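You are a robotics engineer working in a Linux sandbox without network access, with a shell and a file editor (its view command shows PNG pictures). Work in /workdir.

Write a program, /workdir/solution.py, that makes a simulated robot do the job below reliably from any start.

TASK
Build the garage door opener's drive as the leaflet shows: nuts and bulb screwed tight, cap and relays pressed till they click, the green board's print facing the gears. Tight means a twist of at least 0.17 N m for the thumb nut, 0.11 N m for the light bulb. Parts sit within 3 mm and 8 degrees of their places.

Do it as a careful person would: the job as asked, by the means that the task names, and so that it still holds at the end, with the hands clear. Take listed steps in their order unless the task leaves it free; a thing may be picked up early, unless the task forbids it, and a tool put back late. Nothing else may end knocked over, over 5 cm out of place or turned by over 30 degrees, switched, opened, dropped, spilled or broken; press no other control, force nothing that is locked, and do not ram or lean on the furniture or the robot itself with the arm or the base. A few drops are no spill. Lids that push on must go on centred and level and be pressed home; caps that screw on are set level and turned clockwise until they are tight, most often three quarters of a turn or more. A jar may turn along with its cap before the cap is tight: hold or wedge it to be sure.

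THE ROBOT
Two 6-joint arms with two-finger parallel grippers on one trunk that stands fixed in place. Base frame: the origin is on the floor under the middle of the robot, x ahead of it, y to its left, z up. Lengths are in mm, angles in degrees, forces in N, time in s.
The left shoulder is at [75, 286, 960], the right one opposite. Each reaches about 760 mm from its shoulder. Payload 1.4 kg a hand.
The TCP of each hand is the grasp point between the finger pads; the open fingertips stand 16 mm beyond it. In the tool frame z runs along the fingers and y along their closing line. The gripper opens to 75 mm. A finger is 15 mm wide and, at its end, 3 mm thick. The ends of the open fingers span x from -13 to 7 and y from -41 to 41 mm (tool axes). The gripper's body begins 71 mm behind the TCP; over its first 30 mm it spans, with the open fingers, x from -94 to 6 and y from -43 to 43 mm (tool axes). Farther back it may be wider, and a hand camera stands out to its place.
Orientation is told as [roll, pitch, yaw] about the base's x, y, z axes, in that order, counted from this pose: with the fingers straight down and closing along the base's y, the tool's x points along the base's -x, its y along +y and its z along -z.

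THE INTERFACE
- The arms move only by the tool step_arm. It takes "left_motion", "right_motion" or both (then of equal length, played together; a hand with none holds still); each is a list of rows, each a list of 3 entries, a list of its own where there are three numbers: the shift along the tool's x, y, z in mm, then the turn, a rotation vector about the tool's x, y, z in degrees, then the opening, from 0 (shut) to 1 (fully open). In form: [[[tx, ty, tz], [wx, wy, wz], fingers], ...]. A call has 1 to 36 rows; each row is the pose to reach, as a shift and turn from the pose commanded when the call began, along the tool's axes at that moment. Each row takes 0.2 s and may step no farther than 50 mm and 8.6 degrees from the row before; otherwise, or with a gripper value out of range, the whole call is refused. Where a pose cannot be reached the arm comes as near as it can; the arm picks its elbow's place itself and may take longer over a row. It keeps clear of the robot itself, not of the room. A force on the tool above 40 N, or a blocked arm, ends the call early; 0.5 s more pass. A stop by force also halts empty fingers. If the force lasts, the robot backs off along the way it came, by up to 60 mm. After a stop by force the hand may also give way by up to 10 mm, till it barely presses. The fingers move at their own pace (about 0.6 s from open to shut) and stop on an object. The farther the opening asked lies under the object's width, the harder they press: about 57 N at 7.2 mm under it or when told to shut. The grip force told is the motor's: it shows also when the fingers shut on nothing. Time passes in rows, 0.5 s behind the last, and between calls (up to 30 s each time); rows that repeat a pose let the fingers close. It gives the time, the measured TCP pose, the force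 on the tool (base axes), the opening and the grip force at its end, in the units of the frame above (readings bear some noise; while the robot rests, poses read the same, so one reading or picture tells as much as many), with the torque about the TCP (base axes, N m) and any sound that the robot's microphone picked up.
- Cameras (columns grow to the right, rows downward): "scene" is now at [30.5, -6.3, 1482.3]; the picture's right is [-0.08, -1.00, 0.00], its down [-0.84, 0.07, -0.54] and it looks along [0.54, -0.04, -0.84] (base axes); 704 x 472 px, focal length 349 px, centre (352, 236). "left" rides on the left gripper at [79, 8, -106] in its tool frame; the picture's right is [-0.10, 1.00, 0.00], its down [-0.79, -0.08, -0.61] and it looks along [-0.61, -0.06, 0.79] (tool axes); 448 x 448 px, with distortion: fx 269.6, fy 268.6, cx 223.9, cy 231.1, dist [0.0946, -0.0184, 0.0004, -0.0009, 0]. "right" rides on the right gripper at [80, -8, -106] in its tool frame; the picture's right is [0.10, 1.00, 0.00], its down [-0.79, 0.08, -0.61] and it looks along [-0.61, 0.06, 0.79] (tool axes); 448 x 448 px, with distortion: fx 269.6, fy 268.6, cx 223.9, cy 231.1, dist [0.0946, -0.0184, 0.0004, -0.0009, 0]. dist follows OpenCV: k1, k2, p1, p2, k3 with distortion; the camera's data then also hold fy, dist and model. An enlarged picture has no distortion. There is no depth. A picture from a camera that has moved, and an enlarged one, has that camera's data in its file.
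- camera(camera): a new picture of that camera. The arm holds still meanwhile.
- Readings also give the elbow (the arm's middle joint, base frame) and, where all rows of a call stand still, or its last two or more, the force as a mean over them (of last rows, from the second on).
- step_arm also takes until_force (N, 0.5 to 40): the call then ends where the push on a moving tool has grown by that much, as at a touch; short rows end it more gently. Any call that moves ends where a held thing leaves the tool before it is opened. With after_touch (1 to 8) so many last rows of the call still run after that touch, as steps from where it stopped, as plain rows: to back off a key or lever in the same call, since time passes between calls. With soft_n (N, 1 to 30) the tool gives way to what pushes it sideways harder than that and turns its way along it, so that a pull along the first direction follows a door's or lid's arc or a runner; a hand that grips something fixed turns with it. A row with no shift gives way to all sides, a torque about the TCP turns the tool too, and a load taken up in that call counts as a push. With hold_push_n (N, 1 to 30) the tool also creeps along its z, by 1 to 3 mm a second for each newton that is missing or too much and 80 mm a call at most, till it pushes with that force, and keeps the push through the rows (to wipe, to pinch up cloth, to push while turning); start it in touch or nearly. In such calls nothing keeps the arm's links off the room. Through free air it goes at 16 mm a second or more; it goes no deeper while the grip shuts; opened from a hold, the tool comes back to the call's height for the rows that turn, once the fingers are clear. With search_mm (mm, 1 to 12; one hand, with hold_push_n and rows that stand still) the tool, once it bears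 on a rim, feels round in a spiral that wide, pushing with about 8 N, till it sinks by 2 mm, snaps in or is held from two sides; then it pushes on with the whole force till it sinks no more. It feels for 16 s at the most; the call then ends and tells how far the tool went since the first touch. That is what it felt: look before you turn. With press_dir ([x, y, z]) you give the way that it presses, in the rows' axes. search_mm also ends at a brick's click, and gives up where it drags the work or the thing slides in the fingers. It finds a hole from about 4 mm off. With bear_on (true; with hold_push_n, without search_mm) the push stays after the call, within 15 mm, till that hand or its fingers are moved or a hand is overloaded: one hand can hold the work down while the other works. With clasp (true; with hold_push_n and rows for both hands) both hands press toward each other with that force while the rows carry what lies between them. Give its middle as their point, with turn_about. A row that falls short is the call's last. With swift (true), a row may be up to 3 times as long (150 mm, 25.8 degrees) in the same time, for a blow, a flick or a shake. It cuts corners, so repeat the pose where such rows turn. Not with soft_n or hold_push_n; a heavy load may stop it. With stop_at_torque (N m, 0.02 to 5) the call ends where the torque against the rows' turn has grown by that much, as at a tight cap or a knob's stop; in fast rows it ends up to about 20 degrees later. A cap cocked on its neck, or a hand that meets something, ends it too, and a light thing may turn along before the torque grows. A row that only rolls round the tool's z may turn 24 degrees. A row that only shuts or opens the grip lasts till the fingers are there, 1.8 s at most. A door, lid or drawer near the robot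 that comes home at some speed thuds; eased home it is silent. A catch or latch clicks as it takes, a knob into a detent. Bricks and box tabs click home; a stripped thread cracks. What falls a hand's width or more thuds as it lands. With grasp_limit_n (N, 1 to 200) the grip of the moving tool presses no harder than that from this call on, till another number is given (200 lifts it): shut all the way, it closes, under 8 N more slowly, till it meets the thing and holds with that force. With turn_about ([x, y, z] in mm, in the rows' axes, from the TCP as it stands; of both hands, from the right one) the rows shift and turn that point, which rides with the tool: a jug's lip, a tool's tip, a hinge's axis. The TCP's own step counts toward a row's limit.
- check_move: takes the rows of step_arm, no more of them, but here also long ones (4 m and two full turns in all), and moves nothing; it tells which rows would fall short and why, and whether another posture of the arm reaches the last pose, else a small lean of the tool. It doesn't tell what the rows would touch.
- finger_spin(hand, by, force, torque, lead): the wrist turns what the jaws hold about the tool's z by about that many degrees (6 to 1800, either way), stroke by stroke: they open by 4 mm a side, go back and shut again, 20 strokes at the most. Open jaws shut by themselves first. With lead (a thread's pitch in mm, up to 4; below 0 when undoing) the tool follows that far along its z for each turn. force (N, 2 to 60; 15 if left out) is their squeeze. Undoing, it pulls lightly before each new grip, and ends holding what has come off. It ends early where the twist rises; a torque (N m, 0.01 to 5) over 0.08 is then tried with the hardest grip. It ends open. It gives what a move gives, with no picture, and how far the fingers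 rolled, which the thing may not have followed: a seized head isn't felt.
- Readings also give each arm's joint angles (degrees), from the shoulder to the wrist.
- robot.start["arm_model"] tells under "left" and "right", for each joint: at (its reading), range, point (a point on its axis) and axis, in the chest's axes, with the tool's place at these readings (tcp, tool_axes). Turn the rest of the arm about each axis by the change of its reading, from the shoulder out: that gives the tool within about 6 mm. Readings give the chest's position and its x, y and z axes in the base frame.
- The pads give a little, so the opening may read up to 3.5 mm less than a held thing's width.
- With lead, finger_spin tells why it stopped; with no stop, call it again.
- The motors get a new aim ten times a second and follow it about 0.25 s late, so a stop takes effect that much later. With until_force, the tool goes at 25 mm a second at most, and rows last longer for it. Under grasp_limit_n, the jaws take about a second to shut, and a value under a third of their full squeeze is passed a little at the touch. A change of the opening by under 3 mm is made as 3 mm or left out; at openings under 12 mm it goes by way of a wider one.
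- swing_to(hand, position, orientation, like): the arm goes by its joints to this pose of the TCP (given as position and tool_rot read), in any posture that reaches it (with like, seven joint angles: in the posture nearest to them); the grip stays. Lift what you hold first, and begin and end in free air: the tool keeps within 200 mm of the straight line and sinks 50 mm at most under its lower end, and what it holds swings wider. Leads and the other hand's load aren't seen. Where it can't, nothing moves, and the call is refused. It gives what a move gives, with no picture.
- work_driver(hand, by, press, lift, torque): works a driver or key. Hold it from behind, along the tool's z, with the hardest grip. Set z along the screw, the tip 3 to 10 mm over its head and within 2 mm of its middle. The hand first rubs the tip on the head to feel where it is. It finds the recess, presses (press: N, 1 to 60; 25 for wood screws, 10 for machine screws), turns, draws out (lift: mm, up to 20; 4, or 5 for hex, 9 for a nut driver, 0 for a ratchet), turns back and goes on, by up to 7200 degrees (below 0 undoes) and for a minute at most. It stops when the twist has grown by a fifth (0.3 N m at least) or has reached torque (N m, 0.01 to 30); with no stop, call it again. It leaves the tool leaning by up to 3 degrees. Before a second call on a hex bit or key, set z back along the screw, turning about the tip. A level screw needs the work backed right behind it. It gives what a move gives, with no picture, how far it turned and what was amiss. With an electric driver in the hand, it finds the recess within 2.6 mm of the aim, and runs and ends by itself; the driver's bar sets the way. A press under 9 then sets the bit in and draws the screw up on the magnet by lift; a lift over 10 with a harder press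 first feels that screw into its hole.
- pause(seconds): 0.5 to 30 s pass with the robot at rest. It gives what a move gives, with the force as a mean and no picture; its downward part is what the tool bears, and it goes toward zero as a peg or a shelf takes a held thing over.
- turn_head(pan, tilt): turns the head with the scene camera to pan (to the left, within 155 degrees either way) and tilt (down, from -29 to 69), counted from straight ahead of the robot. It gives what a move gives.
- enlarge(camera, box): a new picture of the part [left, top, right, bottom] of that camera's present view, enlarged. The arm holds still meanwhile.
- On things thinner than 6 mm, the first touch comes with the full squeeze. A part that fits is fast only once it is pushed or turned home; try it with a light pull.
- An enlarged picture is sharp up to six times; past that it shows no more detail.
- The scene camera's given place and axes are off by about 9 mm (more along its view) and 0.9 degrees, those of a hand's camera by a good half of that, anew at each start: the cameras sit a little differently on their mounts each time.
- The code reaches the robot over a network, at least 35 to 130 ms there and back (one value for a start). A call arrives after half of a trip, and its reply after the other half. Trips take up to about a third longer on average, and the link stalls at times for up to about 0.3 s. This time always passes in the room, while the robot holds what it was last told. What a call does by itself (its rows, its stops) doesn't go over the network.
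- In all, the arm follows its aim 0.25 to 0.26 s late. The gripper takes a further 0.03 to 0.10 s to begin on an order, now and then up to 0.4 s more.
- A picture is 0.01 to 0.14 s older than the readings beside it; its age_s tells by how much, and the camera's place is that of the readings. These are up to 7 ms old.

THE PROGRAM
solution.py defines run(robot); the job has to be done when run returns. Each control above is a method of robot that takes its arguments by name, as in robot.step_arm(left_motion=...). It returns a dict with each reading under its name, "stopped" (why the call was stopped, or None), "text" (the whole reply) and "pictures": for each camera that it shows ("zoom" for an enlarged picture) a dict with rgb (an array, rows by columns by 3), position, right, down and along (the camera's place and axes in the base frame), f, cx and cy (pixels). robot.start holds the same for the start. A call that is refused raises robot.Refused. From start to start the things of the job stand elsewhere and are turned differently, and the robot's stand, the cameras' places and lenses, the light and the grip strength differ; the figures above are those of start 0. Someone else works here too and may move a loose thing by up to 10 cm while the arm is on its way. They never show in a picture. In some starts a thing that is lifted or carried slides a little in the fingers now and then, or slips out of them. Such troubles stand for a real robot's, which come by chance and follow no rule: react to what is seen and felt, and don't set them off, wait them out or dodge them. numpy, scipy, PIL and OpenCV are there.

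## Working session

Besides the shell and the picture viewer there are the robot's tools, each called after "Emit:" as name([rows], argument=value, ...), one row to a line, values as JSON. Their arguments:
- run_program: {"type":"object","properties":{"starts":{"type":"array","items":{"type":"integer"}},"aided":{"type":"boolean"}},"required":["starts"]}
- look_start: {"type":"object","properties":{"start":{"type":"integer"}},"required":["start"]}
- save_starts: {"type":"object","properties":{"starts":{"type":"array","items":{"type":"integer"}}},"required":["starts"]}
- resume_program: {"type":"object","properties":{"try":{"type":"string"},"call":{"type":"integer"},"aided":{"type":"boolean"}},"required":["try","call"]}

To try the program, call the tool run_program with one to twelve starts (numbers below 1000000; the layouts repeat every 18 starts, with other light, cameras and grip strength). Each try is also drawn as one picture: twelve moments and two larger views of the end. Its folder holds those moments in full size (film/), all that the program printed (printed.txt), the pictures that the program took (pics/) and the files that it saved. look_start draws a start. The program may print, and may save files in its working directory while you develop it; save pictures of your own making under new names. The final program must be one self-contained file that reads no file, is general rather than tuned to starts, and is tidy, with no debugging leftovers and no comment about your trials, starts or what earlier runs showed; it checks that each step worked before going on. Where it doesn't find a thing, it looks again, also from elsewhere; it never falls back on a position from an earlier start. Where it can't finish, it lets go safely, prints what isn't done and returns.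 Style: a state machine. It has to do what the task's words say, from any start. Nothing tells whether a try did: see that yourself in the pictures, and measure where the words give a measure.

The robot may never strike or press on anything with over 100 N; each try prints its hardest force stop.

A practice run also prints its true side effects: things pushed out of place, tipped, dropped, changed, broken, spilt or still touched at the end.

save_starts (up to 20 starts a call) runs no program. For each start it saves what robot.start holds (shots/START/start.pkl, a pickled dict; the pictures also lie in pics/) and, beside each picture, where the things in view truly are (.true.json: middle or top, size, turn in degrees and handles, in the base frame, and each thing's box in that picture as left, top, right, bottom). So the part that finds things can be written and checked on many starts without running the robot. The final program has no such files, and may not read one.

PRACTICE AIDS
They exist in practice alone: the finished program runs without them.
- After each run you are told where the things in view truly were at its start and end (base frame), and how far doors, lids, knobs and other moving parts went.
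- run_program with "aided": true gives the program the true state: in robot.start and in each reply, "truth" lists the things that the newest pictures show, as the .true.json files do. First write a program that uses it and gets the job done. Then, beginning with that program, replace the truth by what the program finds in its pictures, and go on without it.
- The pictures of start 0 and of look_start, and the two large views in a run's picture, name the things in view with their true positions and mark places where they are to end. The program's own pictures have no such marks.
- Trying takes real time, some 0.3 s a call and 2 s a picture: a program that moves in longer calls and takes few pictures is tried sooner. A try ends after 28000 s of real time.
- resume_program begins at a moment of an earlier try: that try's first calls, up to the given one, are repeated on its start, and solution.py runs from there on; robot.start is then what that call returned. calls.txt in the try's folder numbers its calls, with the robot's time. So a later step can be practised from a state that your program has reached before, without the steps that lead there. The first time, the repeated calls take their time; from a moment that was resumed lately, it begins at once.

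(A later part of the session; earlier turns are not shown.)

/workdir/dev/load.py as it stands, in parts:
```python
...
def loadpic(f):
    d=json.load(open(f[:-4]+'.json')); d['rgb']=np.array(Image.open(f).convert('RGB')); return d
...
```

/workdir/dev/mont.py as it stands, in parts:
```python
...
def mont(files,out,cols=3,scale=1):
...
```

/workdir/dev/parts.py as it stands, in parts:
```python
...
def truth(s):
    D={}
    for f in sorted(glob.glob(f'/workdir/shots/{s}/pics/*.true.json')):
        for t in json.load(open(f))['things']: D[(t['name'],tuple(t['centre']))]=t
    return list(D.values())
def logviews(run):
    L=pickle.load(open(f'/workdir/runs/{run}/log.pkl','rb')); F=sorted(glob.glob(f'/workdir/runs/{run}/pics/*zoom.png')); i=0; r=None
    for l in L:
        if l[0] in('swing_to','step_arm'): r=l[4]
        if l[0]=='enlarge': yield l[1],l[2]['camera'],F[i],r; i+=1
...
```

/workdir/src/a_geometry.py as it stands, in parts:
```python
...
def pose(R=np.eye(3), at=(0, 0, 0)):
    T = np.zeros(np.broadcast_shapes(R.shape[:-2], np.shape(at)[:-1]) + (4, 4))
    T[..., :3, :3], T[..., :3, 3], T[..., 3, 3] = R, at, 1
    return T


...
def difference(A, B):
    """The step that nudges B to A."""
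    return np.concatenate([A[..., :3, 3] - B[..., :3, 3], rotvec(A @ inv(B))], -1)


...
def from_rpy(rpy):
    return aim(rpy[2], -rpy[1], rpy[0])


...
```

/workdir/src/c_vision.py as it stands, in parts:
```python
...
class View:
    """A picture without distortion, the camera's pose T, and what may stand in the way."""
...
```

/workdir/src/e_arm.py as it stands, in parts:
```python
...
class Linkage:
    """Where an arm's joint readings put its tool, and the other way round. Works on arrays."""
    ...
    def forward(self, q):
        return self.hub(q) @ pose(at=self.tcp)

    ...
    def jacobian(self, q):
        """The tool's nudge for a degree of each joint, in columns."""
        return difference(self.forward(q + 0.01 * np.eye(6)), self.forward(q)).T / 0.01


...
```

View /tmp/a.png

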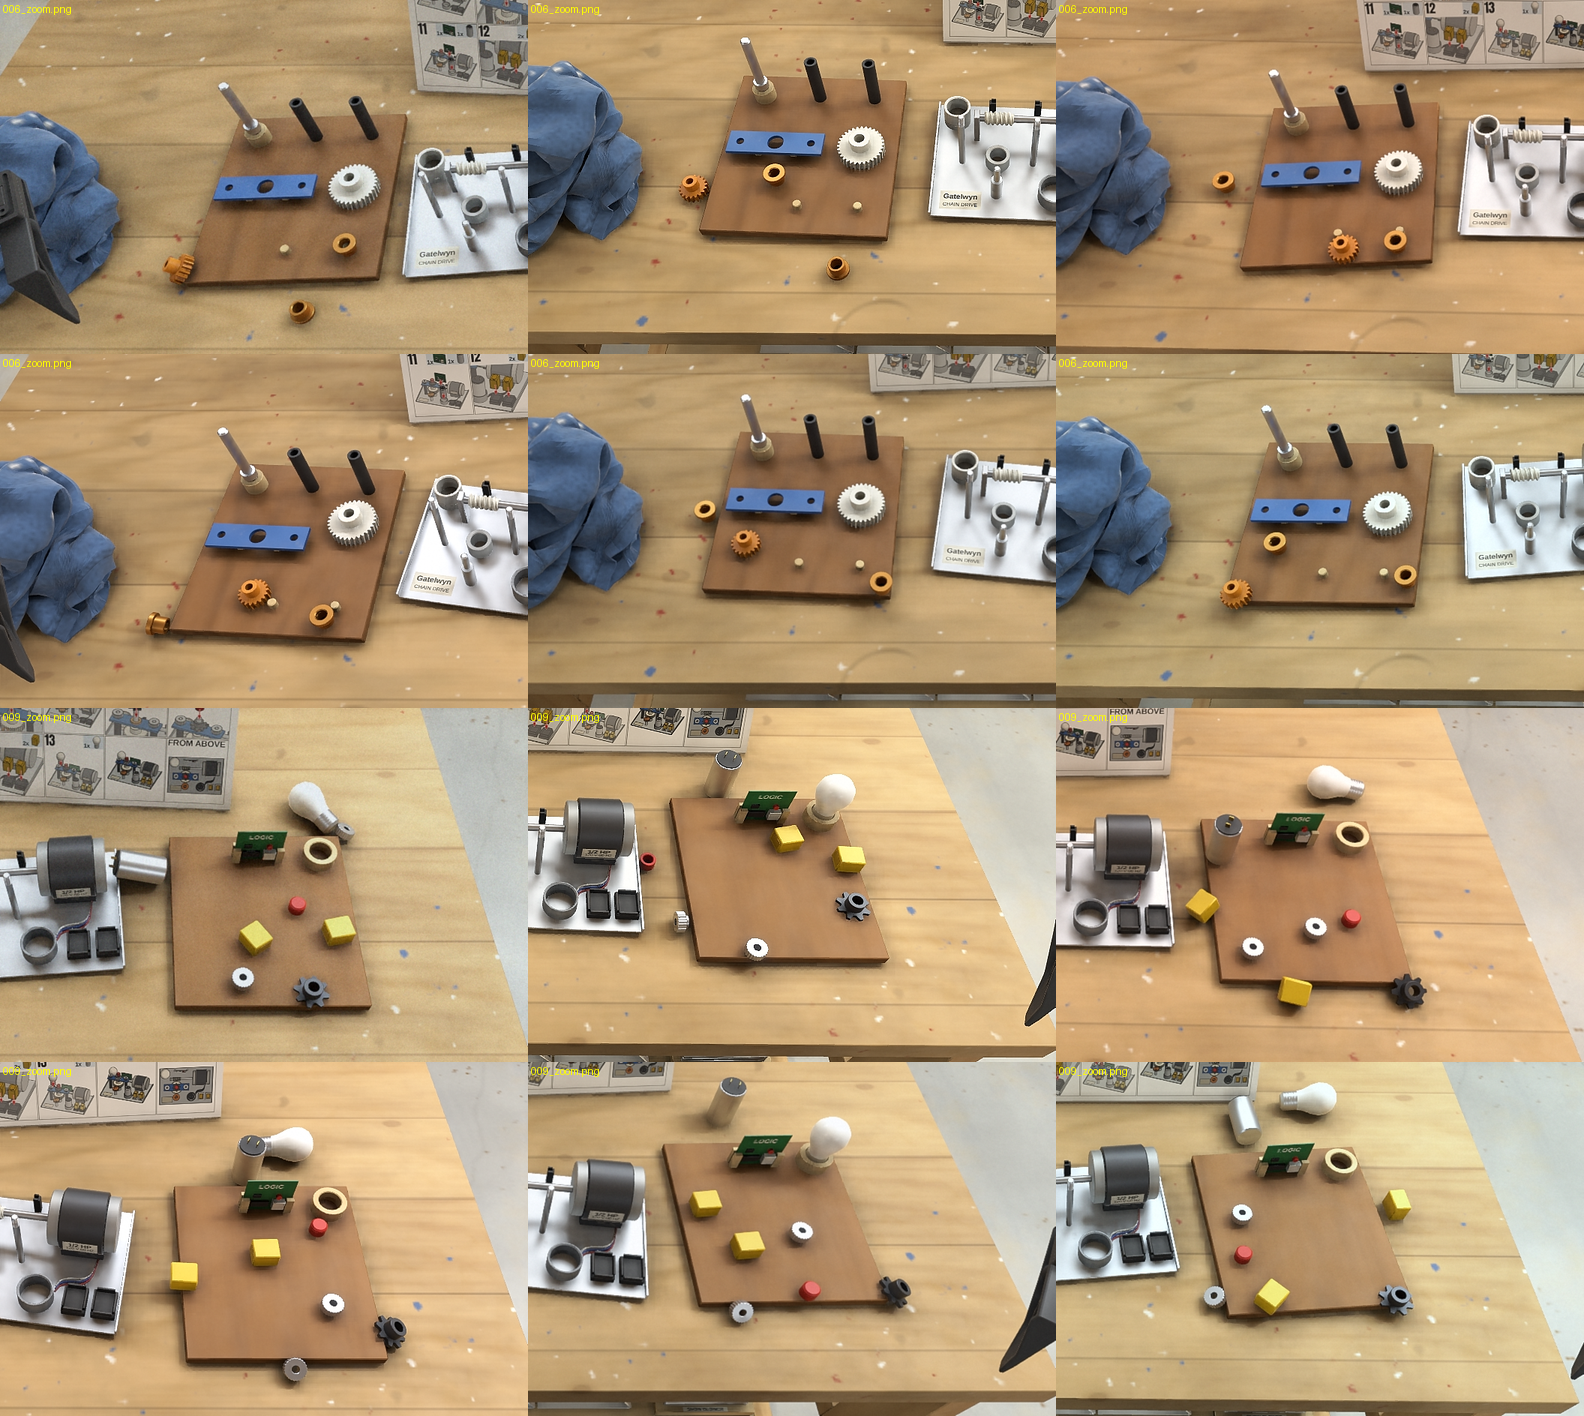

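```bash
cd /workdir/dev; cat ../runs/008_start1/pics/013_zoom.json; echo; cat ../runs/008_start1/pics/000_left.json; echo; cat ../runs/008_start1/pics/005_zoom.json; echo; cat ../runs/008_start1/pics/004_scene.json; echo; cat ../runs/009_start3/printed.txt | head -3; cat > t.py <<'E'
from parts import *
st=pickle.load(open('/workdir/shots/3/start.pkl','rb')); print(st.keys()); print({k:v for k,v in st['pictures']['left'].items() if k!='rgb'})
L=Linkage(st,'left'); print(L.limits, L.base,L.shoulder,L.upper,L.fore,L.wrist,L.tcp,L.kink)
A,B=pickle.load(open('/workdir/runs/009_start3/log.pkl','rb'))
D=[]
for tag,cmd,q,r in A:
    T=pose(from_rpy(r['left_tool_rot']),r['left_position']); J=L.jacobian(q); dq=np.linalg.solve(J,difference(T,L.forward(q))); q=q+dq
    J[:3]/=1000*DEG; W=np.r_[r['left_contact_force'],r['left_torque']]
    D.append(np.r_[cmd-q,-J.T@W/STIFFNESS,dq])
D=np.array(D); E=D[:,:6]-D[:,6:12]
print('mean',E.mean(0),'sd',E.std(0),'max',abs(E).max(0),'dq',D[:,12:].mean(0),D[:,12:].std(0))
print([np.polyfit(D[:,i],D[:,6+i],1) for i in range(6)])
print(A[5][3]['text']); print([(a[0],a[3]['clock']) for a in A[:8]])
for tag,cam,f,r in list(logviews('006_start0'))[:12]:
    p=loadpic(f); v=View(p)
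    if cam!='scene': T=pose(from_rpy(r[cam+'_tool_rot']),r[cam+'_position']); M=inv(T)@v.T; print(tag,cam,M[:3,3],M[:3,2],p['f'],p['cx'],p['cy'])
E
python t.py
```

```text
{"position": [158.9, 448.7, 1066.3], "right": [-0.4135, 0.9105, 0.0005], "down": [0.7198, 0.3267, 0.6124], "along": [0.5575, 0.2536, -0.7905], "f": 282.8, "cx": 223.3, "cy": 230.5, "age_s": 0.033}
{"position": [244.0, 233.5, 1111.9], "right": [0.0997, 0.995, -0.0099], "down": [0.7877, -0.0729, 0.6118], "along": [0.608, -0.0688, -0.791], "f": 269.6, "cx": 223.9, "cy": 231.1, "fy": 268.6, "dist": [0.0946, -0.0184, 0.0004, -0.0009, 0], "model": "radial", "age_s": 0.043}
{"position": [30.9, 0.1, 1482.3], "right": [0.0012, -1.0, 0.0], "down": [-0.8392, -0.001, -0.5439], "along": [0.5439, 0.0007, -0.8392], "f": 1538.9, "cx": 610.9, "cy": 244.7, "age_s": 0.024}
{"position": [30.9, 0.1, 1482.3], "right": [0.0013, -1.0, 0.0], "down": [-0.8392, -0.0011, -0.5439], "along": [0.5439, 0.0007, -0.8392], "f": 264.5, "cx": 352.0, "cy": 236.0, "age_s": 0.031}
zero swing 0.8999999999999999
[-1.4  1.2 -1.3  0.9 -0.1  0.8 -0.8  0.5 -2.8 -0.6  0.9 -2. ]
[-0.2 -0.8 -0.8 -0.4 -0.7 -1.6 -0.7 -0.5  0.6 -0.7 -0.5  0.6]
dict_keys(['stopped', 'text', 'clock', 'left_position', 'left_tool_rot', 'left_contact_force', 'left_torque', 'left_finger_gap', 'left_gripper_force', 'left_joint angles', 'left_elbow', 'right_position', 'right_tool_rot', 'right_contact_force', 'right_torque', 'right_finger_gap', 'right_gripper_force', 'right_joint angles', 'right_elbow', 'chest position', 'chest axes', 'head pan, tilt', 'pictures', 'arm_model'])
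{'position': array([ 185. ,  462.8, 1122.8]), 'right': array([0.09, 1.  , 0.01]), 'down': array([ 0.79, -0.08,  0.61]), 'along': array([ 0.61, -0.05, -0.79]), 'f': 269.6, 'cx': 223.9, 'cy': 231.1, 'fy': 268.6, 'dist': array([ 0.09, -0.02,  0.  , -0.  ,  0.  ]), 'model': 'radial', 'age_s': 0.032}
[[-148.  -88.    2.  -88.    2. -118.]
 [ 173.  118.  175.   88.  178.  118.]] [ 59.88 300.02 959.9 ] 19.981242801187314 264.0301878165692 252.2304105496433 73.93565133026961 [ 44.09   0.14 166.31] 13.75480479961817
mean [ 0.   -0.05  0.01  0.2   0.03  0.02] sd [0.21 0.82 0.58 2.69 0.47 0.33] max [0.52 1.65 1.57 6.08 1.16 1.01] dq [ 0.02  0.05 -0.11  0.06 -0.    0.01] [0.04 0.05 0.09 0.07 0.04 0.04]
[array([0.49, 0.01]), array([0.81, 0.16]), array([ 0.98, -0.01]), array([ 0.4, -0.1]), array([0.58, 0.01]), array([ 0.7 , -0.02])]
clock: 8.0
left_position: [523.6, 19.7, 903.3]
left_tool_rot: [-0.6, -26.1, -30.3]
left_contact_force: [-2.6, 1.7, -1.4]
left_torque: [-0.05, -0.04, -0.05]
left_finger_gap: 75.0
left_gripper_force: 0.0
left_joint angles: [31.0, 50.5, 0.0, 50.9, 52.5, 89.8, 0.6]
left_elbow: [251.9, 184.9, 1127.9]
right_position: [230.5, -480.6, 959.0]
right_tool_rot: [0.0, 0.6, -29.7]
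right_contact_force: [1.6, -1.1, -0.2]
right_torque: [0.0, 0.02, 0.0]
right_finger_gap: 75.0
right_gripper_force: 0.1
right_joint angles: [-44.1, 4.8, 0.0, 104.5, 71.3, 90.1, -14.4]
right_elbow: [90.0, -329.0, 1223.1]
left joints allow a turn about the tool's z of: [120.0, -120.0]
chest position: [0.0, -0.0, 959.9]
chest axes: [[1.0, 0.0, 0.0], [0.0, 1.0, 0.0], [0.0, 0.0, 1.0]]
head pan, tilt: [-1.2, 47.2]
[('swing', 2.4), ('swing', 3.3), ('go', 5.5), ('settle', 6.3), ('settle', 7.2), ('settle', 8.0), ('go', 9.4), ('settle', 10.2)]
chassis left [  79.79    8.42 -106.69] [-0.61 -0.06  0.79] 282.8 223.3 230.5
chassis left [  79.8     8.2  -106.49] [-0.61 -0.06  0.79] 679.7 224.7 272.1
chassis left [  79.21    7.66 -106.87] [-0.61 -0.06  0.79] 282.8 223.3 230.5
chassis left [  79.21    7.66 -106.87] [-0.61 -0.06  0.79] 679.7 224.7 272.1
chassis left [  79.42    7.52 -106.91] [-0.61 -0.06  0.79] 282.8 223.3 230.5
chassis left [  79.21    7.49 -106.98] [-0.61 -0.06  0.79] 679.7 224.7 272.1
chassis left [  79.58    8.11 -107.08] [-0.61 -0.06  0.79] 282.8 223.3 230.5
chassis left [  79.58    8.11 -107.18] [-0.61 -0.06  0.79] 679.7 224.7 272.1
chassis left [  79.2     7.88 -106.68] [-0.61 -0.06  0.79] 282.8 223.3 230.5
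```

```bash
cd /workdir/dev; cat > t.py <<'E'
from parts import *
F=[f for s in(0,2,4,9) for tag,cam,f,r in logviews(f'006_start{s}') if tag=='motor relay']
print(len(F)); mont(F[:15],'/tmp/a.png',5,.6)
for s in range(18):
    for t in truth(s):
        if t['name'] in('start capacitor','motor relay') and t.get('tilt',0)>5: print(s,t['name'][:7],t['yaw'],end=' | ')
E
python t.py
```

```text
4
0 motor r -168.0 | 0 motor r 69.0 | 1 start c -32.0 | 1 motor r -146.0 | 1 motor r -146.0 | 2 motor r -91.0 | 3 motor r 165.0 | 4 motor r 88.0 | 5 motor r -103.0 | 6 start c -85.0 | 6 motor r 148.0 | 6 motor r -86.0 | 7 motor r -117.0 | 8 start c -87.0 | 8 motor r 103.0 | 9 motor r 9.0 | 10 start c 90.0 | 10 motor r -113.0 | 10 motor r -113.0 | 11 motor r -120.0 | 12 motor r -94.0 | 13 start c -90.0 | 13 motor r -118.0 | 13 motor r -118.0 | 14 start c 88.0 | 14 motor r -97.0 | 15 motor r 65.0 | 16 motor r -102.0 | 16 motor r -102.0 | 17 start c -90.0 | 17 motor r 100.0 | 
```

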